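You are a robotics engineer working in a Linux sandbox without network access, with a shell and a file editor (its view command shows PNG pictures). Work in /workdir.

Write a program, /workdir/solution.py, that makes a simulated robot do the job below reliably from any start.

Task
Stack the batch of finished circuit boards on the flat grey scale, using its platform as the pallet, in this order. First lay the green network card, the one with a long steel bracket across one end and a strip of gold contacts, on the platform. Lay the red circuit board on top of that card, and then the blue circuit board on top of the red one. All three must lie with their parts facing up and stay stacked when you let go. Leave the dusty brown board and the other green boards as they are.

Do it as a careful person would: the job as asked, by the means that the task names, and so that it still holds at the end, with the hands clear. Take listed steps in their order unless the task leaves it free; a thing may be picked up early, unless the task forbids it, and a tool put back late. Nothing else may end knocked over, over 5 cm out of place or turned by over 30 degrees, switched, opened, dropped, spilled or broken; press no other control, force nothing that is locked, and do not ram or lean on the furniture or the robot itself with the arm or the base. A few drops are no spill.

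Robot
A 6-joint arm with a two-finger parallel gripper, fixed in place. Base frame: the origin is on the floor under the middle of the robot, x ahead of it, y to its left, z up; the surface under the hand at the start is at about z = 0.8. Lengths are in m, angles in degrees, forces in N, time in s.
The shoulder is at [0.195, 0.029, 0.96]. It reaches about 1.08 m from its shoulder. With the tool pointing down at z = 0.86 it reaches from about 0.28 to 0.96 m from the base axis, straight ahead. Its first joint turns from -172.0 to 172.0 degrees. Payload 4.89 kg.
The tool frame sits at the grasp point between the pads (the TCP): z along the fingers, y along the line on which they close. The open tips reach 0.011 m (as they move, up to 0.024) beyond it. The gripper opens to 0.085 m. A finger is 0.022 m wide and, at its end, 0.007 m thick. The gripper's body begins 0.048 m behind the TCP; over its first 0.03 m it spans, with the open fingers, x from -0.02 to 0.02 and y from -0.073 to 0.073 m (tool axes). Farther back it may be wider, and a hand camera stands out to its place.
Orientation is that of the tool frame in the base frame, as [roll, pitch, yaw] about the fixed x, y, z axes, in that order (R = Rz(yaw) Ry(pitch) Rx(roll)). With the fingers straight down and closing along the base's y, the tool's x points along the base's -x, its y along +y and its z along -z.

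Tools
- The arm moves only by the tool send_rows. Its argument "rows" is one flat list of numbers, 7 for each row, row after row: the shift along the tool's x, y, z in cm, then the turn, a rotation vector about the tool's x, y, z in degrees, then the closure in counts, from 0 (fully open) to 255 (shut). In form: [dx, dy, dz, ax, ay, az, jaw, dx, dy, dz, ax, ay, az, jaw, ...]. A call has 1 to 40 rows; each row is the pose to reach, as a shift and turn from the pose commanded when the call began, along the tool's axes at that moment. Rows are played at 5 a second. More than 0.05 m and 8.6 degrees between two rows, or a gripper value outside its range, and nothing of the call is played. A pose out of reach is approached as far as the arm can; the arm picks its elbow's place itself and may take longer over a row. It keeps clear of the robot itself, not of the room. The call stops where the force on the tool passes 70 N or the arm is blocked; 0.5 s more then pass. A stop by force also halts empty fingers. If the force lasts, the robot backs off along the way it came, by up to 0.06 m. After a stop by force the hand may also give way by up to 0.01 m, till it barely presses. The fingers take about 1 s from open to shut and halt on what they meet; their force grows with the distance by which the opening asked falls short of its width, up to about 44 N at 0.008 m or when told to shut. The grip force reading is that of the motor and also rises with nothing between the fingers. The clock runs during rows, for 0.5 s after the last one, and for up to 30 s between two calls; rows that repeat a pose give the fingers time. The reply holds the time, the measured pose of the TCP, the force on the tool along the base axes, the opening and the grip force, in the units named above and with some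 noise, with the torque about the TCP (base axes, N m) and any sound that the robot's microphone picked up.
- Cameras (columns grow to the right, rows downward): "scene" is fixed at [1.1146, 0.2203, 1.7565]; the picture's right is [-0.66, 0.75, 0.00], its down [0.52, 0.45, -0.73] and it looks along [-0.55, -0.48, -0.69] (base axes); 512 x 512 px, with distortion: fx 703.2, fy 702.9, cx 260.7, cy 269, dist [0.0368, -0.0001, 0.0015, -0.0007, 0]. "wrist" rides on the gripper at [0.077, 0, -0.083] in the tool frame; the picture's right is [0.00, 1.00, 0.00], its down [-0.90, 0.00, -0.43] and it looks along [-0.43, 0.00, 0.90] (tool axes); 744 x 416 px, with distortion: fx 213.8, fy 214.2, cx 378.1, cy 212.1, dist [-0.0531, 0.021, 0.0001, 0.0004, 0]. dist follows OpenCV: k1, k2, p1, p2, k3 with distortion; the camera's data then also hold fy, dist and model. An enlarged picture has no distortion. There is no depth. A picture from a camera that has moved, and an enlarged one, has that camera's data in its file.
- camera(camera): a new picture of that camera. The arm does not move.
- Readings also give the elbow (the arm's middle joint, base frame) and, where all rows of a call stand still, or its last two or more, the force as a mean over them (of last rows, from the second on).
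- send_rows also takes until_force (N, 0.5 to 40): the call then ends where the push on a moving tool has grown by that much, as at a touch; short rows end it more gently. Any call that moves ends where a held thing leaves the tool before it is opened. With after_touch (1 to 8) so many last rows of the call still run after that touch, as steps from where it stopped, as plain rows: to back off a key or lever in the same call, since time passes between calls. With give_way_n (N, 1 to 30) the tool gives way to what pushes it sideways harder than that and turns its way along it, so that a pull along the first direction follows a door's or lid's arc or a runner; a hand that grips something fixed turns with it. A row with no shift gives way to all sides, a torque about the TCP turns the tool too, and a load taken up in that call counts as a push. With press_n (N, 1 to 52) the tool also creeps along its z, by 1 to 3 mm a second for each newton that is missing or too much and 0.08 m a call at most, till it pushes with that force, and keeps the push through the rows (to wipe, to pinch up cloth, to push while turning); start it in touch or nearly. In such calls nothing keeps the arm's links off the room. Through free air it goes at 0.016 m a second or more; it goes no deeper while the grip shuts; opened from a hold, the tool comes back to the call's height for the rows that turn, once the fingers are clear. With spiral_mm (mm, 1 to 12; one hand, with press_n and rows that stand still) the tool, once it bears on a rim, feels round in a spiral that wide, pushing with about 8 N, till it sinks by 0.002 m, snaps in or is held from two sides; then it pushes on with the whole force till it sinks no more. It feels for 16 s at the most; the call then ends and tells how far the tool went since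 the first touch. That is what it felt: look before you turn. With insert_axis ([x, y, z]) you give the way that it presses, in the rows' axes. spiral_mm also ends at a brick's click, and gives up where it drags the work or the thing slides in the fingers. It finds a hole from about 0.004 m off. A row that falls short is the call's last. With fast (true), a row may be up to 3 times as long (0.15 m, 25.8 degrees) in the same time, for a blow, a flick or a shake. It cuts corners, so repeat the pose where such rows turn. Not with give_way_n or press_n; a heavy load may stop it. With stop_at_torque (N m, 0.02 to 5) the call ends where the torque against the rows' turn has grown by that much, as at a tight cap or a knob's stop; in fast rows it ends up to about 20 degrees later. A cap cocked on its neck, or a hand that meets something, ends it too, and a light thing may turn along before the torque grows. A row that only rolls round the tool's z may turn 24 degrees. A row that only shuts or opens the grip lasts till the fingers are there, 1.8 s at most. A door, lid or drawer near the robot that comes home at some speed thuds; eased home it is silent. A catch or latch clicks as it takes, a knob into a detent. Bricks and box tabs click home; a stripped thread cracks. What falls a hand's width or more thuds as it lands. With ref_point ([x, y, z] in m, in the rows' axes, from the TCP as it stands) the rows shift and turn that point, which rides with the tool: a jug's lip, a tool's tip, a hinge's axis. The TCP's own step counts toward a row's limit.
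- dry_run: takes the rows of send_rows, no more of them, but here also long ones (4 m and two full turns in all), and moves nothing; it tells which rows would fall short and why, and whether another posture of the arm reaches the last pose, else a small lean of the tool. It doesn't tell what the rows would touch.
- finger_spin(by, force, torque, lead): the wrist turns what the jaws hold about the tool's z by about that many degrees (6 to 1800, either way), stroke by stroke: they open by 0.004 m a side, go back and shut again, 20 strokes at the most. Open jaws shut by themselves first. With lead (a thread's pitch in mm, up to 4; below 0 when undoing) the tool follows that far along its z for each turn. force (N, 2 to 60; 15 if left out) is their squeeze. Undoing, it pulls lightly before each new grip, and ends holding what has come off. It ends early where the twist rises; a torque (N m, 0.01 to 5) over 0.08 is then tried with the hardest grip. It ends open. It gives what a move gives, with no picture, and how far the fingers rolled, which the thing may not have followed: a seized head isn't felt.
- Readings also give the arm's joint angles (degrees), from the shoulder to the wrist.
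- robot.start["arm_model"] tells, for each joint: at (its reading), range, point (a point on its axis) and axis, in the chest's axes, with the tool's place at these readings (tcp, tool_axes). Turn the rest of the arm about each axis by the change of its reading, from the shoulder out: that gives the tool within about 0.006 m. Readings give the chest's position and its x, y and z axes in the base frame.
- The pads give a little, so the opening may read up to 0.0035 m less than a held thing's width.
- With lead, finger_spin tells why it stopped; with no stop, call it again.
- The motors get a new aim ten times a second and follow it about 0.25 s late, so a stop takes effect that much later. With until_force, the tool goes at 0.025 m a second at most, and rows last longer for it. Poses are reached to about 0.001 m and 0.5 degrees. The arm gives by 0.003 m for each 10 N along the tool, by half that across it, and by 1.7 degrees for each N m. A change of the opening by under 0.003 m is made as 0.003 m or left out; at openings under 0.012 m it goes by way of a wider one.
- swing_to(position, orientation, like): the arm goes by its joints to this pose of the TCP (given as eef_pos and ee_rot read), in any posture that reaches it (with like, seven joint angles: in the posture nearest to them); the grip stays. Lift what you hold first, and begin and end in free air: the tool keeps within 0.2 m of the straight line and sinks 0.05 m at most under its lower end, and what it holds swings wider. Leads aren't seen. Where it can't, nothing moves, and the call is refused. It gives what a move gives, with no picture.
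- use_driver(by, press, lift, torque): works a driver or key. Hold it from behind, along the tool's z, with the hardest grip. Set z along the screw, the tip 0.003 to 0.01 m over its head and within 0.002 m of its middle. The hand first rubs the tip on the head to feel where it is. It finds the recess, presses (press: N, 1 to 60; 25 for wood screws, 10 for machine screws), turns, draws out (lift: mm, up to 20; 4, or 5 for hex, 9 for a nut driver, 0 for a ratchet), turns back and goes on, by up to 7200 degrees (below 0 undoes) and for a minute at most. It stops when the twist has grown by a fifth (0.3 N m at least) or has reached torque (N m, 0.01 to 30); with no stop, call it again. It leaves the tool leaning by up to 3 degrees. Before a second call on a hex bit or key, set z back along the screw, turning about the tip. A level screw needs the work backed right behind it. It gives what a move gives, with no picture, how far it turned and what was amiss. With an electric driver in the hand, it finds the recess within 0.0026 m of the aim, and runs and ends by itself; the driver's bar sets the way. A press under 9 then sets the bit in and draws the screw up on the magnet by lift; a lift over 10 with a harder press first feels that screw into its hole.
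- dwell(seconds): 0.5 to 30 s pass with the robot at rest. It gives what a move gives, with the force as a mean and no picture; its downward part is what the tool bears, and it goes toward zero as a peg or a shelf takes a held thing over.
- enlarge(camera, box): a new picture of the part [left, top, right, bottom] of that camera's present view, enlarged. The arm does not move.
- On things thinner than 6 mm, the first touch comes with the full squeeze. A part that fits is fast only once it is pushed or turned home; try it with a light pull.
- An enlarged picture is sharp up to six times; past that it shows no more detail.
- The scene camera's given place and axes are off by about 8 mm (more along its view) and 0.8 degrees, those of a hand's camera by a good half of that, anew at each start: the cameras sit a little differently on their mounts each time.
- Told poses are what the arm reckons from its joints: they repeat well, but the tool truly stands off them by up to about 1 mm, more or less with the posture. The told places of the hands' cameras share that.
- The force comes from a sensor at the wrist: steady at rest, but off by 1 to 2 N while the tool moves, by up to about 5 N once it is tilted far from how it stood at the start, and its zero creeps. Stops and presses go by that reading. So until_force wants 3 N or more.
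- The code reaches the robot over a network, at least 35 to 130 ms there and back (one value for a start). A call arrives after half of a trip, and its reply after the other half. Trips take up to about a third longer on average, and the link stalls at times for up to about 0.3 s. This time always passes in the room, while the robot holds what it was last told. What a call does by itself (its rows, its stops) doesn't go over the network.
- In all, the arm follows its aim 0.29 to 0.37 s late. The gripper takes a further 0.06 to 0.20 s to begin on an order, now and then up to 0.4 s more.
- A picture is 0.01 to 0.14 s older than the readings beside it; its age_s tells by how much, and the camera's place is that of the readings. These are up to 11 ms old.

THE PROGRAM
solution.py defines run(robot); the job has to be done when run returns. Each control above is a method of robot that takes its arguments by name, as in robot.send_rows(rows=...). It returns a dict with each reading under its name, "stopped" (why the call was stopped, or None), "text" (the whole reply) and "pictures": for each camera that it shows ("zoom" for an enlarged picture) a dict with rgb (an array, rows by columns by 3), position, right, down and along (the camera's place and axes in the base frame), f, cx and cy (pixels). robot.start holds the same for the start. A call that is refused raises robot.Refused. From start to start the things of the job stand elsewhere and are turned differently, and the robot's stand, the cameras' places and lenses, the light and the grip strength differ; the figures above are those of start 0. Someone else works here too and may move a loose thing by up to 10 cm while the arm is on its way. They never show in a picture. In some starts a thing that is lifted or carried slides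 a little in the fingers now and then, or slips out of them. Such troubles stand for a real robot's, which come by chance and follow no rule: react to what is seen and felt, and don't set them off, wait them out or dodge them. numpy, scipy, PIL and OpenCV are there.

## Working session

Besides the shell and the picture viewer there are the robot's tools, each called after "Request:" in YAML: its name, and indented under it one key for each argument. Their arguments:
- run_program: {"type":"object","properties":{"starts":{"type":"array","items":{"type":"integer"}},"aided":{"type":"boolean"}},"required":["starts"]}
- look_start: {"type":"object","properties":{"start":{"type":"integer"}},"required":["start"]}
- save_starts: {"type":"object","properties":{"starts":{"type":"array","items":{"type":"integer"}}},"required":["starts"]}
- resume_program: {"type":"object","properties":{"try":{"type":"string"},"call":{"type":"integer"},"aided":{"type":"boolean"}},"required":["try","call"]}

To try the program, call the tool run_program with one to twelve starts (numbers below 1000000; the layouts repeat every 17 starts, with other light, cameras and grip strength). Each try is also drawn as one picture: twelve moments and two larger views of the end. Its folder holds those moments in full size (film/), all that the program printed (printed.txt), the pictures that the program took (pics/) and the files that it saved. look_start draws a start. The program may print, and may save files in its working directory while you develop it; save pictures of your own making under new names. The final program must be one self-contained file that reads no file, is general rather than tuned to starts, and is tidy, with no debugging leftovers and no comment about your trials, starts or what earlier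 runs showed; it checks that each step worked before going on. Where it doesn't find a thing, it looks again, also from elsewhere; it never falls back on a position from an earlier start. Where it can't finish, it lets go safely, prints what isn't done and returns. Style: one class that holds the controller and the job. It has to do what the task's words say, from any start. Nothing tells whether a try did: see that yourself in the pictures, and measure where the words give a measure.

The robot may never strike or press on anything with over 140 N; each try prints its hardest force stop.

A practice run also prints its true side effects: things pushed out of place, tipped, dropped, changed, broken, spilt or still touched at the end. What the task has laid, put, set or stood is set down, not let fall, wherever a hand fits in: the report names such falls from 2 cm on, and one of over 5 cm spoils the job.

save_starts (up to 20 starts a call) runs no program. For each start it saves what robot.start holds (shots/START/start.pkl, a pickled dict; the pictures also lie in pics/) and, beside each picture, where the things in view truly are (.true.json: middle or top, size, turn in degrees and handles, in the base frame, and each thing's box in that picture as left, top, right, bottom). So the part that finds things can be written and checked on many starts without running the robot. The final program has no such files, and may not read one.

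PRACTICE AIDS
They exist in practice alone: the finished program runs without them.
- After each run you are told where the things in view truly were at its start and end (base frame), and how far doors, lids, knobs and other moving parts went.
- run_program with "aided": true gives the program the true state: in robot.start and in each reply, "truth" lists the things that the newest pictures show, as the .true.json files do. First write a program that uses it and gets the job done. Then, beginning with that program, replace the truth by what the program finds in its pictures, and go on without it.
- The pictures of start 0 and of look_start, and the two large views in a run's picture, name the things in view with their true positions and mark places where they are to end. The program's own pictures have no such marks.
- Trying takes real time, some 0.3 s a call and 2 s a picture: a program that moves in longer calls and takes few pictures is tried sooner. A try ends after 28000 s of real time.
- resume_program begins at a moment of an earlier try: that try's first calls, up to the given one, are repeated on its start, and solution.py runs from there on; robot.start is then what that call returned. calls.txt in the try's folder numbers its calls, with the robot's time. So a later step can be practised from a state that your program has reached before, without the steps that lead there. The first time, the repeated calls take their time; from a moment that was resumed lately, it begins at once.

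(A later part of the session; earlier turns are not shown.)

Request:
run_program:
  starts: [19,20,23,25,26,27,28,29,30,31,32,33]
  aided: true

```text
start 19: the program ran to its end; ended at 239 s after 96 calls; force stops 0; side effects: none; picture: runs/022_start19/film.png
truly, at the start (base frame, m): network card middle [0.82, -0.385, 0.811], turned -137.0 degrees; parts scale pan top [0.494, -0.239, 0.818], turned -135.0 degrees; donor board middle [0.126, -0.508, 0.805], turned 63.0 degrees; blue circuit board middle [0.428, -0.745, 0.805], turned 158.0 degrees; cell contact slider middle [0.453, -0.537, 0.839], slid to 0.0 (shut 0.0, open 0.007); cell tester load key middle [0.431, -0.585, 0.828], slid to -0.0 (shut 0.0, open 0.002); aa battery middle [0.377, -0.627, 0.807], turned -45.0 degrees; cell tester middle [0.456, -0.576, 0.821], turned -135.0 degrees; aa battery middle [0.358, -0.647, 0.807], turned -45.0 degrees; aa battery middle [0.338, -0.667, 0.807], turned -45.0 degrees; parts scale tare button middle [0.381, -0.204, 0.819], slid to -0.0 (shut 0.0, open 0.002); parts scale middle [0.481, -0.226, 0.809], turned -135.0 degrees; board with two cracked joints middle [0.279, -0.753, 0.805], turned -131.0 degrees; used cell box middle [0.543, -0.653, 0.821], turned -135.0 degrees
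truly, at the end (base frame, m): network card middle [0.494, -0.246, 0.827], turned 46.0 degrees; parts scale pan top [0.494, -0.239, 0.818], turned -135.0 degrees; donor board middle [0.488, -0.225, 0.836], turned -45.0 degrees; blue circuit board middle [0.488, -0.224, 0.846], turned 135.0 degrees; parts scale middle [0.481, -0.226, 0.809], turned -135.0 degrees; parts scale tare button middle [0.381, -0.204, 0.819], slid to -0.0 (shut 0.0, open 0.002); tin signal modulator middle [0.661, -0.368, 0.813], turned -143.0 degrees; red wire middle [0.646, -0.388, 0.803]; orange wire middle [0.652, -0.392, 0.805]; 20-pin memory chip marked 006 middle [0.71, -0.285, 0.805], turned -147.0 degrees; blue wire middle [0.643, -0.404, 0.804]; 20-pin memory chip marked 005 middle [0.717, -0.293, 0.805], turned -157.0 degrees; black wire middle [0.657, -0.405, 0.807]; black wire middle [0.65, -0.414, 0.808]; 16-pin memory chip middle [0.724, -0.306, 0.805], turned -143.0 degrees; slot cover middle [0.72, -0.336, 0.805], turned -104.0 degrees
truly, parts that move: cell contact slider slides from 0 (shut) to 7 (open) mm: 0 at the start, 0 to 0 on the way, 0 at the end; cell tester load key slides from 0 (shut) to 2 (open) mm: -0 at the start, -0 to -0 on the way, -0 at the end; parts scale tare button slides from 0 (shut) to 2 (open) mm: -0 at the start, -0 to -0 on the way, -0 at the end; board preheater power switch slides from 0 (shut) to 12 (open) mm: 0 at the start, 0 to 0 on the way, 0 at the end; sprung cell contact slides from 0 (shut) to 4 (open) mm: -0 at the start, -0 to -0 on the way, -0 at the end; fume fan power switch slides from 0 (shut) to 12 (open) mm: 0 at the start, 0 to 0 on the way, 0 at the end

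start 20: the program ran to its end; ended at 244 s after 98 calls; force stops 0; side effects: none; picture: runs/022_start20/film.png
truly, at the start (base frame, m): network card middle [0.82, -0.385, 0.811], turned -137.0 degrees; parts scale pan top [0.494, -0.239, 0.818], turned -135.0 degrees; donor board middle [0.268, -0.373, 0.805], turned 137.0 degrees; blue circuit board middle [0.424, -0.717, 0.805], turned 156.0 degrees; parts scale middle [0.481, -0.226, 0.809], turned -135.0 degrees; parts scale tare button middle [0.381, -0.204, 0.819], slid to -0.0 (shut 0.0, open 0.002); tin signal modulator middle [0.661, -0.368, 0.813], turned -143.0 degrees; red wire middle [0.647, -0.388, 0.803]; orange wire middle [0.652, -0.392, 0.805]; blue wire middle [0.643, -0.404, 0.804]; black wire middle [0.65, -0.414, 0.808]; black wire middle [0.657, -0.404, 0.807]; 20-pin memory chip marked 006 middle [0.71, -0.285, 0.805], turned -147.0 degrees; 20-pin memory chip marked 005 middle [0.717, -0.293, 0.805], turned -157.0 degrees; 16-pin memory chip middle [0.724, -0.305, 0.805], turned -143.0 degrees; nylon socket middle [0.707, -0.387, 0.809], turned -133.0 degrees
truly, at the end (base frame, m): network card middle [0.493, -0.246, 0.827], turned 46.0 degrees; parts scale pan top [0.494, -0.239, 0.818], turned -135.0 degrees; donor board middle [0.487, -0.226, 0.836], turned -44.0 degrees; blue circuit board middle [0.485, -0.229, 0.846], turned 135.0 degrees; parts scale middle [0.481, -0.226, 0.809], turned -135.0 degrees; parts scale tare button middle [0.381, -0.204, 0.819], slid to -0.0 (shut 0.0, open 0.002); tin signal modulator middle [0.661, -0.368, 0.813], turned -143.0 degrees; red wire middle [0.647, -0.388, 0.803]; orange wire middle [0.652, -0.392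, 0.805]; 20-pin memory chip marked 006 middle [0.71, -0.285, 0.805], turned -147.0 degrees; blue wire middle [0.643, -0.404, 0.804]; 20-pin memory chip marked 005 middle [0.717, -0.293, 0.805], turned -157.0 degrees; black wire middle [0.657, -0.404, 0.807]; black wire middle [0.65, -0.414, 0.808]; 16-pin memory chip middle [0.724, -0.305, 0.805], turned -143.0 degrees; slot cover middle [0.72, -0.335, 0.805], turned -104.0 degrees
truly, parts that move: parts scale tare button slides from 0 (shut) to 2 (open) mm: -0 at the start, -0 to -0 on the way, -0 at the end; cell tester load key slides from 0 (shut) to 2 (open) mm: -0 at the start, -0 to -0 on the way, -0 at the end; cell contact slider slides from 0 (shut) to 7 (open) mm: 0 at the start, 0 to 0 on the way, 0 at the end; board preheater power switch slides from 0 (shut) to 12 (open) mm: 0 at the start, 0 to 0 on the way, 0 at the end; sprung cell contact slides from 0 (shut) to 4 (open) mm: -0 at the start, -0 to -0 on the way, -0 at the end; fume fan power switch slides from 0 (shut) to 12 (open) mm: 0 at the start, 0 to 0 on the way, 0 at the end

start 23: the program ran to its end; ended at 261 s after 107 calls; force stops 0; side effects: none; picture: runs/022_start23/film.png
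truly, at the start (base frame, m): network card middle [0.785, -0.42, 0.811], turned -137.0 degrees; parts scale pan top [0.458, -0.274, 0.818], turned -135.0 degrees; donor board middle [0.286, -0.541, 0.805], turned -71.0 degrees; blue circuit board middle [0.39, -0.778, 0.805], turned -34.0 degrees; parts scale middle [0.446, -0.262, 0.809], turned -135.0 degrees; 20-pin memory chip marked 006 middle [0.675, -0.32, 0.805], turned -147.0 degrees; edge connector adapter middle [0.708, -0.281, 0.804], turned -140.0 degrees; 20-pin memory chip marked 005 middle [0.682, -0.329, 0.805], turned -157.0 degrees; 16-pin memory chip middle [0.689, -0.341, 0.805], turned -143.0 degrees; clear relay middle [0.735, -0.322, 0.812], turned -128.0 degrees; jumper board middle [0.767, -0.248, 0.811], turned -118.0 degrees; tin signal modulator middle [0.626, -0.403, 0.813], turned -143.0 degrees; slot cover middle [0.685, -0.371, 0.805], turned -104.0 degrees; parts scale tare button middle [0.346, -0.24, 0.819], slid to -0.0 (shut 0.0, open 0.002); nylon plug middle [0.716, -0.369, 0.808], turned -111.0 degrees; red wire middle [0.611, -0.423, 0.803]
truly, at the end (base frame, m): network card middle [0.458, -0.279, 0.827], turned 45.0 degrees; parts scale pan top [0.458, -0.274, 0.818], turned -135.0 degrees; donor board middle [0.452, -0.258, 0.836], turned -45.0 degrees; blue circuit board middle [0.45, -0.26, 0.846], turned 134.0 degrees; parts scale middle [0.446, -0.262, 0.809], turned -135.0 degrees; parts scale tare button middle [0.346, -0.24, 0.819], slid to -0.0 (shut 0.0, open 0.002); tin signal modulator middle [0.626, -0.403, 0.813], turned -143.0 degrees; red wire middle [0.611, -0.423, 0.803]; 20-pin memory chip marked 006 middle [0.675, -0.32, 0.805], turned -147.0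 degrees; orange wire middle [0.617, -0.428, 0.805]; blue wire middle [0.608, -0.439, 0.804]; 20-pin memory chip marked 005 middle [0.682, -0.329, 0.805], turned -157.0 degrees; black wire middle [0.622, -0.44, 0.807]; black wire middle [0.614, -0.45, 0.808]; 16-pin memory chip middle [0.689, -0.341, 0.805], turned -143.0 degrees; slot cover middle [0.685, -0.371, 0.805], turned -104.0 degrees
truly, parts that move: parts scale tare button slides from 0 (shut) to 2 (open) mm: -0 at the start, -0 to -0 on the way, -0 at the end; cell contact slider slides from 0 (shut) to 7 (open) mm: 0 at the start, 0 to 0 on the way, 0 at the end; cell tester load key slides from 0 (shut) to 2 (open) mm: -0 at the start, -0 to -0 on the way, -0 at the end; board preheater power switch slides from 0 (shut) to 12 (open) mm: 0 at the start, 0 to 0 on the way, 0 at the end; sprung cell contact slides from 0 (shut) to 4 (open) mm: -0 at the start, -0 to -0 on the way, -0 at the end; fume fan power switch slides from 0 (shut) to 12 (open) mm: 0 at the start, 0 to 0 on the way, 0 at the end

start 25: the program ran to its end; ended at 233 s after 98 calls; force stops 0; side effects: none; picture: runs/022_start25/film.png
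truly, at the start (base frame, m): network card middle [0.82, -0.385, 0.811], turned -137.0 degrees; parts scale pan top [0.494, -0.239, 0.818], turned -135.0 degrees; donor board middle [0.253, -0.402, 0.805], turned -157.0 degrees; blue circuit board middle [0.608, -0.569, 0.805], turned 146.0 degrees; parts scale tare button middle [0.381, -0.204, 0.819], slid to -0.0 (shut 0.0, open 0.002); parts scale middle [0.481, -0.226, 0.809], turned -135.0 degrees; tin signal modulator middle [0.661, -0.368, 0.813], turned -143.0 degrees; red wire middle [0.647, -0.388, 0.803]; orange wire middle [0.652, -0.392, 0.805]; blue wire middle [0.643, -0.404, 0.804]; cell contact slider middle [0.453, -0.537, 0.839], slid to 0.0 (shut 0.0, open 0.007); 20-pin memory chip marked 006 middle [0.71, -0.285, 0.805], turned -147.0 degrees; black wire middle [0.65, -0.414, 0.808]; black wire middle [0.657, -0.404, 0.807]; 20-pin memory chip marked 005 middle [0.717, -0.293, 0.805], turned -157.0 degrees; 16-pin memory chip middle [0.724, -0.305, 0.805], turned -143.0 degrees
truly, at the end (base frame, m): network card middle [0.492, -0.248, 0.827], turned 46.0 degrees; parts scale pan top [0.494, -0.239, 0.818], turned -135.0 degrees; donor board middle [0.486, -0.227, 0.836], turned -45.0 degrees; blue circuit board middle [0.484, -0.23, 0.846], turned 134.0 degrees; parts scale middle [0.481, -0.226, 0.809], turned -135.0 degrees; parts scale tare button middle [0.381, -0.204, 0.819], slid to -0.0 (shut 0.0, open 0.002); tin signal modulator middle [0.661, -0.368, 0.813], turned -143.0 degrees; red wire middle [0.647, -0.388, 0.803]; orange wire middle [0.652, -0.392, 0.805]; 20-pin memory chip marked 006 middle [0.71, -0.285, 0.805], turned -147.0 degrees; blue wire middle [0.643,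 -0.404, 0.804]; black wire middle [0.657, -0.404, 0.807]; 20-pin memory chip marked 005 middle [0.717, -0.293, 0.805], turned -157.0 degrees; black wire middle [0.65, -0.414, 0.808]; 16-pin memory chip middle [0.724, -0.305, 0.805], turned -143.0 degrees; slot cover middle [0.72, -0.335, 0.805], turned -104.0 degrees
truly, parts that move: parts scale tare button slides from 0 (shut) to 2 (open) mm: -0 at the start, -0 to -0 on the way, -0 at the end; cell contact slider slides from 0 (shut) to 7 (open) mm: 0 at the start, 0 to 0 on the way, 0 at the end; cell tester load key slides from 0 (shut) to 2 (open) mm: -0 at the start, -0 to -0 on the way, -0 at the end; board preheater power switch slides from 0 (shut) to 12 (open) mm: 0 at the start, 0 to 0 on the way, 0 at the end; fume fan power switch slides from 0 (shut) to 12 (open) mm: 0 at the start, 0 to 0 on the way, 0 at the end; sprung cell contact slides from 0 (shut) to 4 (open) mm: -0 at the start, -0 to -0 on the way, -0 at the end

start 26: the program ran to its end; ended at 231 s after 95 calls; force stops 0; side effects: none; picture: runs/022_start26/film.png
truly, at the start (base frame, m): network card middle [0.82, -0.314, 0.811], turned -137.0 degrees; parts scale pan top [0.494, -0.168, 0.818], turned -135.0 degrees; donor board middle [0.282, -0.452, 0.805], turned 9.0 degrees; blue circuit board middle [0.435, -0.668, 0.805], turned -135.0 degrees; parts scale tare button middle [0.381, -0.134, 0.819], slid to -0.0 (shut 0.0, open 0.002); parts scale middle [0.481, -0.155, 0.809], turned -135.0 degrees; 20-pin memory chip marked 006 middle [0.71, -0.214, 0.805], turned -147.0 degrees; tin signal modulator middle [0.661, -0.297, 0.813], turned -143.0 degrees; 20-pin memory chip marked 005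 middle [0.717, -0.223, 0.805], turned -157.0 degrees; red wire middle [0.647, -0.317, 0.803]; orange wire middle [0.652, -0.321, 0.805]; edge connector adapter middle [0.743, -0.175, 0.804], turned -140.0 degrees; blue wire middle [0.643, -0.333, 0.804]; 16-pin memory chip middle [0.724, -0.235, 0.805], turned -143.0 degrees; black wire middle [0.657, -0.334, 0.807]; black wire middle [0.65, -0.343, 0.808]
truly, at the end (base frame, m): network card middle [0.493, -0.174, 0.827], turned 45.0 degrees; parts scale pan top [0.494, -0.168, 0.818], turned -135.0 degrees; donor board middle [0.486, -0.153, 0.836], turned -45.0 degrees; blue circuit board middle [0.486, -0.154, 0.846], turned 134.0 degrees; parts scale middle [0.481, -0.155, 0.809], turned -135.0 degrees; parts scale tare button middle [0.381, -0.134, 0.819], slid to -0.0 (shut 0.0, open 0.002); tin signal modulator middle [0.661, -0.297, 0.813], turned -143.0 degrees; red wire middle [0.647, -0.317, 0.803]; orange wire middle [0.652, -0.321, 0.805]; 20-pin memory chip marked 006 middle [0.71, -0.214, 0.805], turned -147.0 degrees; blue wire middle [0.643, -0.333, 0.804]; 20-pin memory chip marked 005 middle [0.717, -0.223, 0.805], turned -157.0 degrees; black wire middle [0.657, -0.334, 0.807]; black wire middle [0.65, -0.343, 0.808]; 16-pin memory chip middle [0.724, -0.235, 0.805], turned -143.0 degrees; slot cover middle [0.72, -0.265, 0.805], turned -104.0 degrees
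truly, parts that move: parts scale tare button slides from 0 (shut) to 2 (open) mm: -0 at the start, -0 to -0 on the way, -0 at the end; cell tester load key slides from 0 (shut) to 2 (open) mm: -0 at the start, -0 to -0 on the way, -0 at the end; cell contact slider slides from 0 (shut) to 7 (open) mm: 0 at the start, 0 to 0 on the way, 0 at the end; fan rotor turns from 0 (shut) to 360 (open) degrees: -0 at the start, -0 to -0 on the way, -0 at the end; fume fan power switch slides from 0 (shut) to 12 (open) mm: 0 at the start, 0 to 0 on the way, 0 at the end; board preheater power switch slides from 0 (shut) to 12 (open) mm: 0 at the start, 0 to 0 on the way, 0 at the end; sprung cell contact slides from 0 (shut) to 4 (open) mm: -0 at the start, -0 to -0 on the way, -0 at the end

start 27: the program ran to its end; ended at 309 s after 142 calls; force stops 0; side effects: none; picture: runs/022_start27/film.png
truly, at the start (base frame, m): network card middle [0.855, -0.35, 0.811], turned -137.0 degrees; parts scale pan top [0.529, -0.204, 0.818], turned -135.0 degrees; donor board middle [0.156, -0.431, 0.805], turned -89.0 degrees; blue circuit board middle [0.452, -0.66, 0.805], turned 42.0 degrees; parts scale tare button middle [0.417, -0.169, 0.819], slid to -0.0 (shut 0.0, open 0.002); parts scale middle [0.516, -0.191, 0.809], turned -135.0 degrees; tin signal modulator middle [0.697, -0.333, 0.813], turned -143.0 degrees; red wire middle [0.682, -0.352, 0.803]; 20-pin memory chip marked 006 middle [0.746, -0.25, 0.805], turned -147.0 degrees; orange wire middle [0.688, -0.357, 0.805]; blue wire middle [0.679, -0.368, 0.804]; 20-pin memory chip marked 005 middle [0.752, -0.258, 0.805], turned -157.0 degrees; black wire middle [0.692, -0.369, 0.807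]; black wire middle [0.685, -0.379, 0.808]; cell contact slider middle [0.489, -0.501, 0.839], slid to 0.0 (shut 0.0, open 0.007); 16-pin memory chip middle [0.76, -0.27, 0.805], turned -143.0 degrees
truly, at the end (base frame, m): network card middle [0.528, -0.21, 0.827], turned 45.0 degrees; parts scale pan top [0.529, -0.204, 0.818], turned -135.0 degrees; donor board middle [0.522, -0.189, 0.836], turned -45.0 degrees; blue circuit board middle [0.519, -0.192, 0.846], turned 135.0 degrees; parts scale middle [0.516, -0.191, 0.809], turned -135.0 degrees; parts scale tare button middle [0.417, -0.169, 0.819], slid to -0.0 (shut 0.0, open 0.002); tin signal modulator middle [0.697, -0.333, 0.813], turned -143.0 degrees; red wire middle [0.682, -0.352, 0.803]; orange wire middle [0.688, -0.357, 0.805]; 20-pin memory chip marked 006 middle [0.746, -0.25, 0.805], turned -147.0 degrees; blue wire middle [0.679, -0.368, 0.804]; 20-pin memory chip marked 005 middle [0.752, -0.258, 0.805], turned -157.0 degrees; black wire middle [0.692, -0.369, 0.807]; black wire middle [0.685, -0.379, 0.808]; 16-pin memory chip middle [0.757, -0.268, 0.805], turned -143.0 degrees; slot cover middle [0.756, -0.3, 0.805], turned -104.0 degrees
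truly, parts that move: parts scale tare button slides from 0 (shut) to 2 (open) mm: -0 at the start, -0 to -0 on the way, -0 at the end; cell contact slider slides from 0 (shut) to 7 (open) mm: 0 at the start, 0 to 0 on the way, 0 at the end; cell tester load key slides from 0 (shut) to 2 (open) mm: -0 at the start, -0 to -0 on the way, -0 at the end; fan rotor turns from 0 (shut) to 360 (open) degrees: -0 at the start, -0 to -0 on the way, -0 at the end; board preheater power switch slides from 0 (shut) to 12 (open) mm: 0 at the start, 0 to 0 on the way, 0 at the end; sprung cell contact slides from 0 (shut) to 4 (open) mm: -0 at the start, -0 to -0 on the way, -0 at the end; fume fan power switch slides from 0 (shut) to 12 (open) mm: 0 at the start, 0 to 0 on the way, 0 at the end

start 28: the program ran to its end; ended at 271 s after 114 calls; force stops 0; side effects: none; picture: runs/022_start28/film.png
truly, at the start (base frame, m): network card middle [0.855, -0.42, 0.811], turned -137.0 degrees; parts scale pan top [0.529, -0.274, 0.818], turned -135.0 degrees; donor board middle [0.192, -0.606, 0.805], turned 113.0 degrees; blue circuit board middle [0.468, -0.731, 0.805], turned 137.0 degrees; parts scale middle [0.516, -0.262, 0.809], turned -135.0 degrees; parts scale tare button middle [0.416, -0.24, 0.819], slid to -0.0 (shut 0.0, open 0.002); edge connector adapter middle [0.779, -0.281, 0.804], turned -140.0 degrees; 20-pin memory chip marked 006 middle [0.746, -0.32, 0.805], turned -147.0 degrees; jumper board middle [0.837, -0.248, 0.811], turned -118.0 degrees; 20-pin memory chip marked 005 middle [0.752, -0.329, 0.805], turned -157.0 degrees; 16-pin memory chip middle [0.76, -0.341, 0.805], turned -143.0 degrees; clear relay middle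 [0.806, -0.322, 0.812], turned -128.0 degrees
truly, at the end (base frame, m): network card middle [0.527, -0.281, 0.827], turned 45.0 degrees; parts scale pan top [0.529, -0.274, 0.818], turned -135.0 degrees; donor board middle [0.521, -0.26, 0.836], turned -45.0 degrees; blue circuit board middle [0.521, -0.261, 0.846], turned 135.0 degrees; parts scale middle [0.516, -0.262, 0.809], turned -135.0 degrees; parts scale tare button middle [0.416, -0.24, 0.819], slid to -0.0 (shut 0.0, open 0.002); tin signal modulator middle [0.697, -0.403, 0.813], turned -143.0 degrees; red wire middle [0.682, -0.423, 0.803]; orange wire middle [0.687, -0.428, 0.805]; 20-pin memory chip marked 006 middle [0.746, -0.32, 0.805], turned -147.0 degrees; blue wire middle [0.679, -0.439, 0.804]; 20-pin memory chip marked 005 middle [0.752, -0.329, 0.805], turned -157.0 degrees; black wire middle [0.692, -0.44, 0.807]; black wire middle [0.685, -0.45, 0.808]; 16-pin memory chip middle [0.76, -0.341, 0.805], turned -143.0 degrees; slot cover middle [0.756, -0.371, 0.805], turned -104.0 degrees
truly, parts that move: parts scale tare button slides from 0 (shut) to 2 (open) mm: -0 at the start, -0 to -0 on the way, -0 at the end; cell tester load key slides from 0 (shut) to 2 (open) mm: -0 at the start, -0 to -0 on the way, -0 at the end; cell contact slider slides from 0 (shut) to 7 (open) mm: 0 at the start, 0 to 0 on the way, 0 at the end; board preheater power switch slides from 0 (shut) to 12 (open) mm: 0 at the start, 0 to 0 on the way, 0 at the end; sprung cell contact slides from 0 (shut) to 4 (open) mm: -0 at the start, -0 to -0 on the way, -0 at the end; fume fan power switch slides from 0 (shut) to 12 (open) mm: 0 at the start, 0 to 0 on the way, 0 at the end

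start 29: the program ran to its end; ended at 351 s after 166 calls; force stops 0; side effects: none; picture: runs/022_start29/film.png
truly, at the start (base frame, m): network card middle [0.749, -0.385, 0.811], turned -137.0 degrees; parts scale pan top [0.423, -0.239, 0.818], turned -135.0 degrees; donor board middle [0.262, -0.484, 0.805], turned -156.0 degrees; blue circuit board middle [0.364, -0.739, 0.805], turned -135.0 degrees; cell contact slider middle [0.383, -0.537, 0.839], slid to 0.0 (shut 0.0, open 0.007); parts scale tare button middle [0.31, -0.204, 0.819], slid to -0.0 (shut 0.0, open 0.002); cell tester load key middle [0.36, -0.585, 0.828], slid to -0.0 (shut 0.0, open 0.002); aa battery middle [0.307, -0.627, 0.807], turned -45.0 degrees; cell tester middle [0.385, -0.576, 0.821], turned -135.0 degrees; aa battery middle [0.287, -0.647, 0.807], turned -45.0 degrees; aa battery middle [0.267, -0.667, 0.807], turned -45.0 degrees; parts scale middle [0.41, -0.226, 0.809], turned -135.0 degrees
truly, at the end (base frame, m): network card middle [0.422, -0.245, 0.827], turned 45.0 degrees; parts scale pan top [0.423, -0.239, 0.818], turned -135.0 degrees; donor board middle [0.415, -0.224, 0.836], turned -45.0 degrees; blue circuit board middle [0.415, -0.223, 0.846], turned 134.0 degrees; parts scale middle [0.41, -0.226, 0.809], turned -135.0 degrees; parts scale tare button middle [0.31, -0.204, 0.819], slid to -0.0 (shut 0.0, open 0.002); tin signal modulator middle [0.591, -0.368, 0.813], turned -143.0 degrees; red wire middle [0.576, -0.388, 0.803]; orange wire middle [0.582, -0.392, 0.805]; 20-pin memory chip marked 006 middle [0.64, -0.285, 0.805], turned -147.0 degrees; blue wire middle [0.573, -0.404, 0.804]; 20-pin memory chip marked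 005 middle [0.646, -0.293, 0.805], turned -157.0 degrees; black wire middle [0.586, -0.404, 0.807]; black wire middle [0.579, -0.414, 0.808]; 16-pin memory chip middle [0.654, -0.305, 0.805], turned -143.0 degrees; slot cover middle [0.65, -0.336, 0.805], turned -104.0 degrees
truly, parts that move: cell contact slider slides from 0 (shut) to 7 (open) mm: 0 at the start, 0 to 0 on the way, 0 at the end; parts scale tare button slides from 0 (shut) to 2 (open) mm: -0 at the start, -0 to -0 on the way, -0 at the end; cell tester load key slides from 0 (shut) to 2 (open) mm: -0 at the start, -0 to -0 on the way, -0 at the end; board preheater power switch slides from 0 (shut) to 12 (open) mm: 0 at the start, 0 to 0 on the way, 0 at the end; sprung cell contact slides from 0 (shut) to 4 (open) mm: -0 at the start, -0 to -0 on the way, -0 at the end; fume fan power switch slides from 0 (shut) to 12 (open) mm: 0 at the start, 0 to 0 on the way, 0 at the end

start 30: the program ran to its end; ended at 328 s after 150 calls; force stops 0; side effects: none; picture: runs/022_start30/film.png
truly, at the start (base frame, m): network card middle [0.785, -0.42, 0.811], turned -137.0 degrees; parts scale pan top [0.458, -0.274, 0.818], turned -135.0 degrees; donor board middle [0.183, -0.493, 0.805], turned 113.0 degrees; blue circuit board middle [0.4, -0.774, 0.805], turned -135.0 degrees; parts scale middle [0.446, -0.262, 0.809], turned -135.0 degrees; parts scale tare button middle [0.346, -0.24, 0.819], slid to -0.0 (shut 0.0, open 0.002); 20-pin memory chip marked 006 middle [0.675, -0.32, 0.805], turned -147.0 degrees; 20-pin memory chip marked 005 middle [0.682, -0.329, 0.805], turned -157.0 degrees; edge connector adapter middle [0.708, -0.281, 0.804], turned -140.0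 degrees; tin signal modulator middle [0.626, -0.403, 0.813], turned -143.0 degrees; 16-pin memory chip middle [0.689, -0.341, 0.805], turned -143.0 degrees; red wire middle [0.611, -0.423, 0.803]; orange wire middle [0.617, -0.428, 0.805]; blue wire middle [0.608, -0.439, 0.804]; slot cover middle [0.685, -0.371, 0.805], turned -104.0 degrees; clear relay middle [0.735, -0.322, 0.812], turned -128.0 degrees
truly, at the end (base frame, m): network card middle [0.457, -0.281, 0.827], turned 45.0 degrees; parts scale pan top [0.458, -0.274, 0.818], turned -135.0 degrees; donor board middle [0.451, -0.26, 0.836], turned -45.0 degrees; blue circuit board middle [0.451, -0.26, 0.846], turned 135.0 degrees; parts scale middle [0.446, -0.262, 0.809], turned -135.0 degrees; parts scale tare button middle [0.346, -0.24, 0.819], slid to -0.0 (shut 0.0, open 0.002); tin signal modulator middle [0.626, -0.403, 0.813], turned -143.0 degrees; red wire middle [0.611, -0.423, 0.803]; orange wire middle [0.617, -0.428, 0.805]; 20-pin memory chip marked 006 middle [0.675, -0.32, 0.805], turned -147.0 degrees; blue wire middle [0.608, -0.439, 0.804]; 20-pin memory chip marked 005 middle [0.682, -0.329, 0.805], turned -157.0 degrees; black wire middle [0.622, -0.44, 0.807]; black wire middle [0.614, -0.45, 0.808]; 16-pin memory chip middle [0.689, -0.341, 0.805], turned -143.0 degrees; slot cover middle [0.685, -0.371, 0.805], turned -104.0 degrees
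truly, parts that move: parts scale tare button slides from 0 (shut) to 2 (open) mm: -0 at the start, -0 to -0 on the way, -0 at the end; cell contact slider slides from 0 (shut) to 7 (open) mm: 0 at the start, 0 to 0 on the way, 0 at the end; cell tester load key slides from 0 (shut) to 2 (open) mm: -0 at the start, -0 to -0 on the way, -0 at the end; board preheater power switch slides from 0 (shut) to 12 (open) mm: 0 at the start, 0 to 0 on the way, 0 at the end; sprung cell contact slides from 0 (shut) to 4 (open) mm: -0 at the start, -0 to -0 on the way, -0 at the end; fume fan power switch slides from 0 (shut) to 12 (open) mm: 0 at the start, 0 to 0 on the way, 0 at the end

start 31: the program ran to its end; ended at 232 s after 96 calls; force stops 0; side effects: none; picture: runs/022_start31/film.png
truly, at the start (base frame, m): network card middle [0.785, -0.42, 0.811], turned -137.0 degrees; parts scale pan top [0.458, -0.274, 0.818], turned -135.0 degrees; donor board middle [0.326, -0.354, 0.805], turned -51.0 degrees; blue circuit board middle [0.4, -0.774, 0.805], turned -135.0 degrees; parts scale middle [0.445, -0.262, 0.809], turned -135.0 degrees; parts scale tare button middle [0.346, -0.24, 0.819], slid to -0.0 (shut 0.0, open 0.002); jumper board middle [0.767, -0.248, 0.811], turned -118.0 degrees; edge connector adapter middle [0.708, -0.281, 0.804], turned -140.0 degrees; 20-pin memory chip marked 006 middle [0.675, -0.32, 0.805], turned -147.0 degrees; 20-pin memory chip marked 005 middle [0.682, -0.329, 0.805], turned -157.0 degrees; clear relay middle [0.735, -0.322, 0.812], turned -128.0 degrees; 16-pin memory chip middle [0.689, -0.341, 0.805], turned -143.0 degrees
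truly, at the end (base frame, m): network card middle [0.457, -0.28, 0.827], turned 45.0 degrees; parts scale pan top [0.458, -0.274, 0.818], turned -135.0 degrees; donor board middle [0.453, -0.26, 0.836], turned -45.0 degrees; blue circuit board middle [0.453, -0.259, 0.846], turned 135.0 degrees; parts scale middle [0.445, -0.262, 0.809], turned -135.0 degrees; parts scale tare button middle [0.346, -0.24, 0.819], slid to -0.0 (shut 0.0, open 0.002); tin signal modulator middle [0.626, -0.403, 0.813], turned -143.0 degrees; red wire middle [0.611, -0.423, 0.803]; orange wire middle [0.617, -0.428, 0.805]; 20-pin memory chip marked 006 middle [0.675, -0.32, 0.805], turned -147.0 degrees; blue wire middle [0.608, -0.439, 0.804]; 20-pin memory chip marked 005 middle [0.682, -0.329, 0.805], turned -157.0 degrees; black wire middle [0.622, -0.44, 0.807]; black wire middle [0.614, -0.45, 0.808]; 16-pin memory chip middle [0.689, -0.341, 0.805], turned -143.0 degrees; slot cover middle [0.685, -0.371, 0.805], turned -104.0 degrees
truly, parts that move: parts scale tare button slides from 0 (shut) to 2 (open) mm: -0 at the start, -0 to -0 on the way, -0 at the end; cell contact slider slides from 0 (shut) to 7 (open) mm: 0 at the start, 0 to 0 on the way, 0 at the end; cell tester load key slides from 0 (shut) to 2 (open) mm: -0 at the start, -0 to -0 on the way, -0 at the end; board preheater power switch slides from 0 (shut) to 12 (open) mm: 0 at the start, 0 to 0 on the way, 0 at the end; sprung cell contact slides from 0 (shut) to 4 (open) mm: -0 at the start, -0 to -0 on the way, -0 at the end

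start 32: the program ran to its end; ended at 264 s after 107 calls; force stops 0; side effects: none; picture: runs/022_start32/film.png
truly, at the start (base frame, m): network card middle [0.82, -0.385, 0.811], turned -137.0 degrees; parts scale pan top [0.494, -0.239, 0.818], turned -135.0 degrees; donor board middle [0.166, -0.581, 0.805], turned 155.0 degrees; blue circuit board middle [0.42, -0.723, 0.805], turned 59.0 degrees; cell contact slider middle [0.453, -0.537, 0.839], slid to 0.0 (shut 0.0, open 0.007); parts scale tare button middle [0.381, -0.204, 0.819], slid to -0.0 (shut 0.0, open 0.002); cell tester load key middle [0.431, -0.585, 0.828], slid to -0.0 (shut 0.0, open 0.002); aa battery middle [0.377, -0.627, 0.807], turned -45.0 degrees; aa battery middle [0.358, -0.647, 0.807], turned -45.0 degrees; cell tester middle [0.456, -0.576, 0.821], turned -135.0 degrees; aa battery middle [0.338, -0.667, 0.807], turned -45.0 degrees; parts scale middle [0.481, -0.226, 0.809], turned -135.0 degrees; board with two cracked joints middle [0.279, -0.753, 0.805], turned -131.0 degrees; used cell box middle [0.543, -0.653, 0.821], turned -135.0 degrees; solder reel middle [0.184, -0.799, 0.812], turned -127.0 degrees
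truly, at the end (base frame, m): network card middle [0.492, -0.242, 0.827], turned 46.0 degrees; parts scale pan top [0.494, -0.239, 0.818], turned -135.0 degrees; donor board middle [0.487, -0.221, 0.836], turned -45.0 degrees; blue circuit board middle [0.487, -0.221, 0.846], turned 135.0 degrees; parts scale middle [0.481, -0.226, 0.809], turned -135.0 degrees; parts scale tare button middle [0.381, -0.204, 0.819], slid to -0.0 (shut 0.0, open 0.002); tin signal modulator middle [0.661, -0.368, 0.813], turned -143.0 degrees; red wire middle [0.646, -0.388, 0.803]; 20-pin memory chip marked 006 middle [0.71, -0.285, 0.805], turned -147.0 degrees; orange wire middle [0.652, -0.392, 0.805]; blue wire middle [0.643, -0.404, 0.804]; 20-pin memory chip marked 005 middle [0.717, -0.293, 0.805], turned -157.0 degrees; black wire middle [0.657, -0.405, 0.807]; black wire middle [0.65, -0.414, 0.808]; 16-pin memory chip middle [0.724, -0.306, 0.805], turned -143.0 degrees; slot cover middle [0.72, -0.336, 0.805], turned -104.0 degrees
truly, parts that move: cell contact slider slides from 0 (shut) to 7 (open) mm: 0 at the start, 0 to 0 on the way, 0 at the end; parts scale tare button slides from 0 (shut) to 2 (open) mm: -0 at the start, -0 to -0 on the way, -0 at the end; cell tester load key slides from 0 (shut) to 2 (open) mm: -0 at the start, -0 to -0 on the way, -0 at the end; board preheater power switch slides from 0 (shut) to 12 (open) mm: 0 at the start, 0 to 0 on the way, 0 at the end; sprung cell contact slides from 0 (shut) to 4 (open) mm: -0 at the start, -0 to -0 on the way, -0 at the end; fume fan power switch slides from 0 (shut) to 12 (open) mm: 0 at the start, 0 to 0 on the way, 0 at the end; fan rotor turns from 0 (shut) to 360 (open) degrees: -0 at the start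, -0 to -0 on the way, -0 at the end

start 33: the program ran to its end; ended at 255 s after 108 calls; force stops 0; side effects: none; picture: runs/022_start33/film.png
truly, at the start (base frame, m): network card middle [0.82, -0.385, 0.811], turned -137.0 degrees; parts scale pan top [0.494, -0.239, 0.818], turned -135.0 degrees; donor board middle [0.384, -0.408, 0.805], turned 121.0 degrees; blue circuit board middle [0.412, -0.726, 0.805], turned -36.0 degrees; parts scale tare button middle [0.381, -0.204, 0.819], slid to -0.0 (shut 0.0, open 0.002); parts scale middle [0.481, -0.226, 0.809], turned -135.0 degrees; 20-pin memory chip marked 006 middle [0.71, -0.285, 0.805], turned -147.0 degrees; 20-pin memory chip marked 005 middle [0.717, -0.293, 0.805], turned -157.0 degrees; edge connector adapter middle [0.743, -0.246, 0.804], turned -140.0 degrees; tin signal modulator middle [0.661, -0.368, 0.813], turned -143.0 degrees; 16-pin memory chip middle [0.724, -0.305, 0.805], turned -143.0 degrees; red wire middle [0.647, -0.388, 0.803]; orange wire middle [0.652, -0.392, 0.805]; blue wire middle [0.643, -0.404, 0.804]; slot cover middle [0.72, -0.335, 0.805], turned -104.0 degrees; clear relay middle [0.771, -0.287, 0.812], turned -128.0 degrees
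truly, at the end (base frame, m): network card middle [0.493, -0.248, 0.827], turned 45.0 degrees; parts scale pan top [0.494, -0.239, 0.818], turned -135.0 degrees; donor board middle [0.487, -0.226, 0.836], turned -45.0 degrees; blue circuit board middle [0.488, -0.225, 0.846], turned 135.0 degrees; parts scale middle [0.481, -0.226, 0.809], turned -135.0 degrees; parts scale tare button middle [0.381, -0.204, 0.819], slid to -0.0 (shut 0.0, open 0.002); tin signal modulator middle [0.661, -0.368, 0.813], turned -143.0 degrees; red wire middle [0.647, -0.388, 0.803]; orange wire middle [0.652, -0.392, 0.805]; 20-pin memory chip marked 006 middle [0.71, -0.285, 0.805], turned -147.0 degrees; blue wire middle [0.643, -0.404, 0.804]; 20-pin memory chip marked 005 middle [0.717, -0.293, 0.805], turned -157.0 degrees; black wire middle [0.657, -0.404, 0.807]; black wire middle [0.65, -0.414, 0.808]; 16-pin memory chip middle [0.724, -0.305, 0.805], turned -143.0 degrees; slot cover middle [0.72, -0.335, 0.805], turned -104.0 degrees
truly, parts that move: parts scale tare button slides from 0 (shut) to 2 (open) mm: -0 at the start, -0 to -0 on the way, -0 at the end; cell tester load key slides from 0 (shut) to 2 (open) mm: -0 at the start, -0 to -0 on the way, -0 at the end; cell contact slider slides from 0 (shut) to 7 (open) mm: 0 at the start, 0 to 0 on the way, 0 at the end; board preheater power switch slides from 0 (shut) to 12 (open) mm: 0 at the start, 0 to 0 on the way, 0 at the end; fan rotor turns from 0 (shut) to 360 (open) degrees: -0 at the start, -0 to -0 on the way, -0 at the end; fume fan power switch slides from 0 (shut) to 12 (open) mm: 0 at the start, 0 to 0 on the way, 0 at the end; sprung cell contact slides from 0 (shut) to 4 (open) mm: -0 at the start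, -0 to -0 on the way, -0 at the end
```

```bash
cd /workdir && dev/sum 022 | grep -v "lies on\|pick_up\|rows.*measured one"
```

```text
== 022_start19
 22.8 c13 cal [ 5.1 -1.5 -5.2] [-0.11 0.2 0.66] 1438
 99.6 c32 hand change [ 2.2 0.3 -0.9] [-2.3 3.6 2.8]
238.6 c96 cpu 95
== 022_start20
 23.0 c13 cal [1.9 0.5 3.3] [ 0.23 0.36 -0.15] 395
243.6 c98 cpu 92
== 022_start23
 23.7 c13 cal [-1.6 -1.2 5.2] [ 0.48 0.05 -0.08] 391
 92.4 c29 hand change [ 0.1 -0.6 -0.5] [-3.6 0.6 -0.1]
208.2 c76 match blue v76 1 -0.01 0.57 (390.0 -777.5 802.0 y-34.8 t0.0) dT(-17.0 -44.5 y-1.8; z805 t0)
212.3 c79 match blue v79 1 0.03 1.00 (386.8 -778.4 798.5 y-31.2 t1.1) dT(-20.2 -45.4 y1.8; z805 t0)
261.1 c107 cpu 97
== 022_start25
 22.6 c13 cal [3.1 0.3 0.8] [-0.02 -0.01 0.86] 511
232.9 c98 cpu 91
== 022_start26
 22.9 c13 cal [ 1.3 -0.5 -5.8] [ 0.2 0.18 -0.01] 372
230.9 c95 cpu 92
== 022_start27
 22.9 c13 cal [-0.6 -0.4 5. ] [0.32 0.29 0.02] 1477
 91.4 c28 hand change [ 0. -0.3 -0.4] [-3.2 0.1 0.2]
 94.8 c30 >> The network card slipped out of the fingers.
106.5 c36 match netw v36 1 0.14 0.97 (766.8 -290.4 823.6 y-16.1 t5.9) dT(-34.2 17.6 y9.9; z820 t9)
106.5 c36 match netw v36 4 0.80 1.00 (800.7 -307.3 817.7 y-26.3 t11.6) dT(-0.3 0.7 y-0.3; z820 t9)
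116.6 c40 match netw v40 1 0.81 0.52 (800.4 -307.2 815.9 y-27.2 t11.2) dT(-0.6 0.8 y-1.2; z820 t9)
122.0 c44 match netw v44 1 0.79 0.48 (799.5 -306.5 815.0 y-27.1 t10.7) dT(-1.5 -0.5 y-1.1; z820 t9)
124.0 c46 match netw v46 1 0.79 0.48 (798.7 -306.6 849.0 y-26.4 t9.8) dT(-1.3 -0.6 y-0.4; z856 t9)
131.3 c49 hand change [ 1. -1.4 -2. ] [-2.1 4.2 0.4]
178.3 c67 match red v67 1 0.04 0.78 (146.7 -426.5 802.8 y-92.7 t0.1) dT(-0.3 71.5 y-2.7; z805 t0)
182.4 c70 match red v70 1 0.05 1.00 (147.8 -426.3 808.0 y-88.2 t4.7) dT(0.8 71.7 y1.8; z805 t0)
267.2 c112 >> The blue board slipped out of the fingers.
271.7 c116 match blue v116 1 0.04 1.00 (384.2 -396.5 785.3 y108.3 t2.9) dT(28.2 44.5 y14.3; z805 t0)
309.4 c142 cpu 106
== 022_start28
 23.7 c13 cal [-1.7 -1.6 1. ] [ 0.09 -0.04 -0.48] 438
 92.6 c29 hand change [-0. -0.3 -0.5] [-3.1 0.4 0.2]
224.5 c84 >> The blue board slipped out of the fingers.
271.2 c114 cpu 93
== 022_start29
 23.1 c13 cal [-1.7 -1.1 1.1] [-0.01 0.69 0.15] 932
 48.8 c15 match scal v15 2 0.20 1.00 (414.4 -262.6 819.5 y45.4 t6.6) dT(4.4 -36.6 y90.4; z809 t0)
 96.3 c29 >> The network card slipped out of the fingers.
109.8 c35 match netw v35 1 0.21 1.00 (758.2 -381.2 821.9 y-44.9 t3.7) dT(16.2 -10.2 y-0.9; z814 t3)
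127.4 c46 hand change [ 0. -0.8 -1.1] [-4.1 1.6 -0.1]
195.3 c74 >> The red board slipped out of the fingers.
279.7 c117 >> The blue board slipped out of the fingers.
284.2 c121 match blue v121 1 0.01 1.00 (208.2 -528.5 804.5 y152.7 t1.9) dT(7.2 31.5 y-0.3; z805 t0)
307.2 c136 >> The blue board slipped out of the fingers.
311.8 c140 match blue v140 1 0.07 1.00 (254.1 -453.4 802.3 y142.5 t1.7) dT(30.1 36.6 y-2.5; z805 t0)
350.9 c166 cpu 111
== 022_start30
 23.1 c13 cal [ 3.8 -4.1 1.6] [-0.06 0.46 -0.24] 1287
 89.8 c28 >> The network card slipped out of the fingers.
104.1 c35 match netw v35 1 0.46 1.00 (775.0 -413.6 785.7 y-40.0 t11.2) dT(-3.0 -6.6 y4.0; z814 t3)
122.1 c46 hand change [-0.7 -0.7 -1.3] [-4.2 1. -0.2]
130.3 c49 match netw v49 1 0.79 0.45 (459.1 -280.7 841.9 y136.3 t8.8) dT(2.1 2.3 y-0.7; z850 t5)
130.3 c49 hand change [-1. 0.7 -0.1] [-3.2 3.7 1.6]
132.2 c51 match netw v51 1 0.80 0.45 (460.0 -279.1 842.3 y135.2 t0.7) dT(1.0 1.9 y0.2; z850 t4)
133.9 c53 match netw v53 1 0.81 0.45 (459.0 -278.6 827.3 y134.8 t0.1) dT(1.0 2.4 y-0.2; z835 t4)
197.7 c77 >> The red board slipped out of the fingers.
202.3 c81 match red v81 1 -0.01 0.99 (283.1 -436.4 800.5 y-143.5 t1.7) dT(9.1 8.6 y26.5; z805 t0)
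284.5 c120 >> The blue board slipped out of the fingers.
289.1 c124 match blue v124 1 -0.01 1.00 (332.7 -456.9 806.2 y140.9 t1.7) dT(29.7 38.1 y-3.1; z805 t0)
327.7 c150 cpu 103
== 022_start31
 23.7 c13 cal [3.8 0. 3.3] [ 0.26 0.07 -0.04] 1470
 98.0 c32 hand change [ 1.9 1.5 -1. ] [-2.5 3.3 2.8]
216.4 c85 match blue v85 1 0.84 0.56 (396.2 -376.8 869.3 y131.5 t2.6) dT(-0.8 0.2 y-0.5; z872 t4)
216.4 c85 hand change [ 0.5 0.6 -1.8] [-0.3 2.3 -3.2]
219.5 c87 match blue v87 1 0.84 0.56 (451.9 -259.8 869.3 y134.5 t2.8) dT(-1.1 0.2 y-0.5; z872 t4)
221.1 c89 match blue v89 1 0.85 0.56 (451.3 -259.8 850.0 y134.6 t3.0) dT(-0.7 0.2 y-0.4; z853 t4)
231.8 c96 cpu 89
== 022_start32
 23.1 c13 cal [ 3.7 0.2 -2.5] [-0.21 -0.19 0.18] 295
153.0 c51 match red v51 1 0.04 0.78 (165.4 -581.9 802.5 y151.7 t0.1) dT(-61.6 5.1 y-3.3; z805 t0)
157.0 c54 match red v54 1 0.06 1.00 (167.5 -578.3 805.0 y150.0 t2.7) dT(-59.5 8.7 y-5.0; z805 t0)
264.2 c107 cpu 100
== 022_start33
 22.8 c13 cal [ 1.4 -3.8 -2.2] [-0.64 0.1 0.22] 368
146.6 c51 match red v51 1 0.04 0.73 (377.8 -408.0 801.7 y116.9 t0.1) dT(30.8 -64.0 y-0.1; z805 t0)
150.8 c54 match red v54 1 0.01 0.99 (385.5 -408.1 812.4 y114.8 t6.2) dT(38.5 -64.1 y-2.2; z805 t0)
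255.2 c108 cpu 93
```

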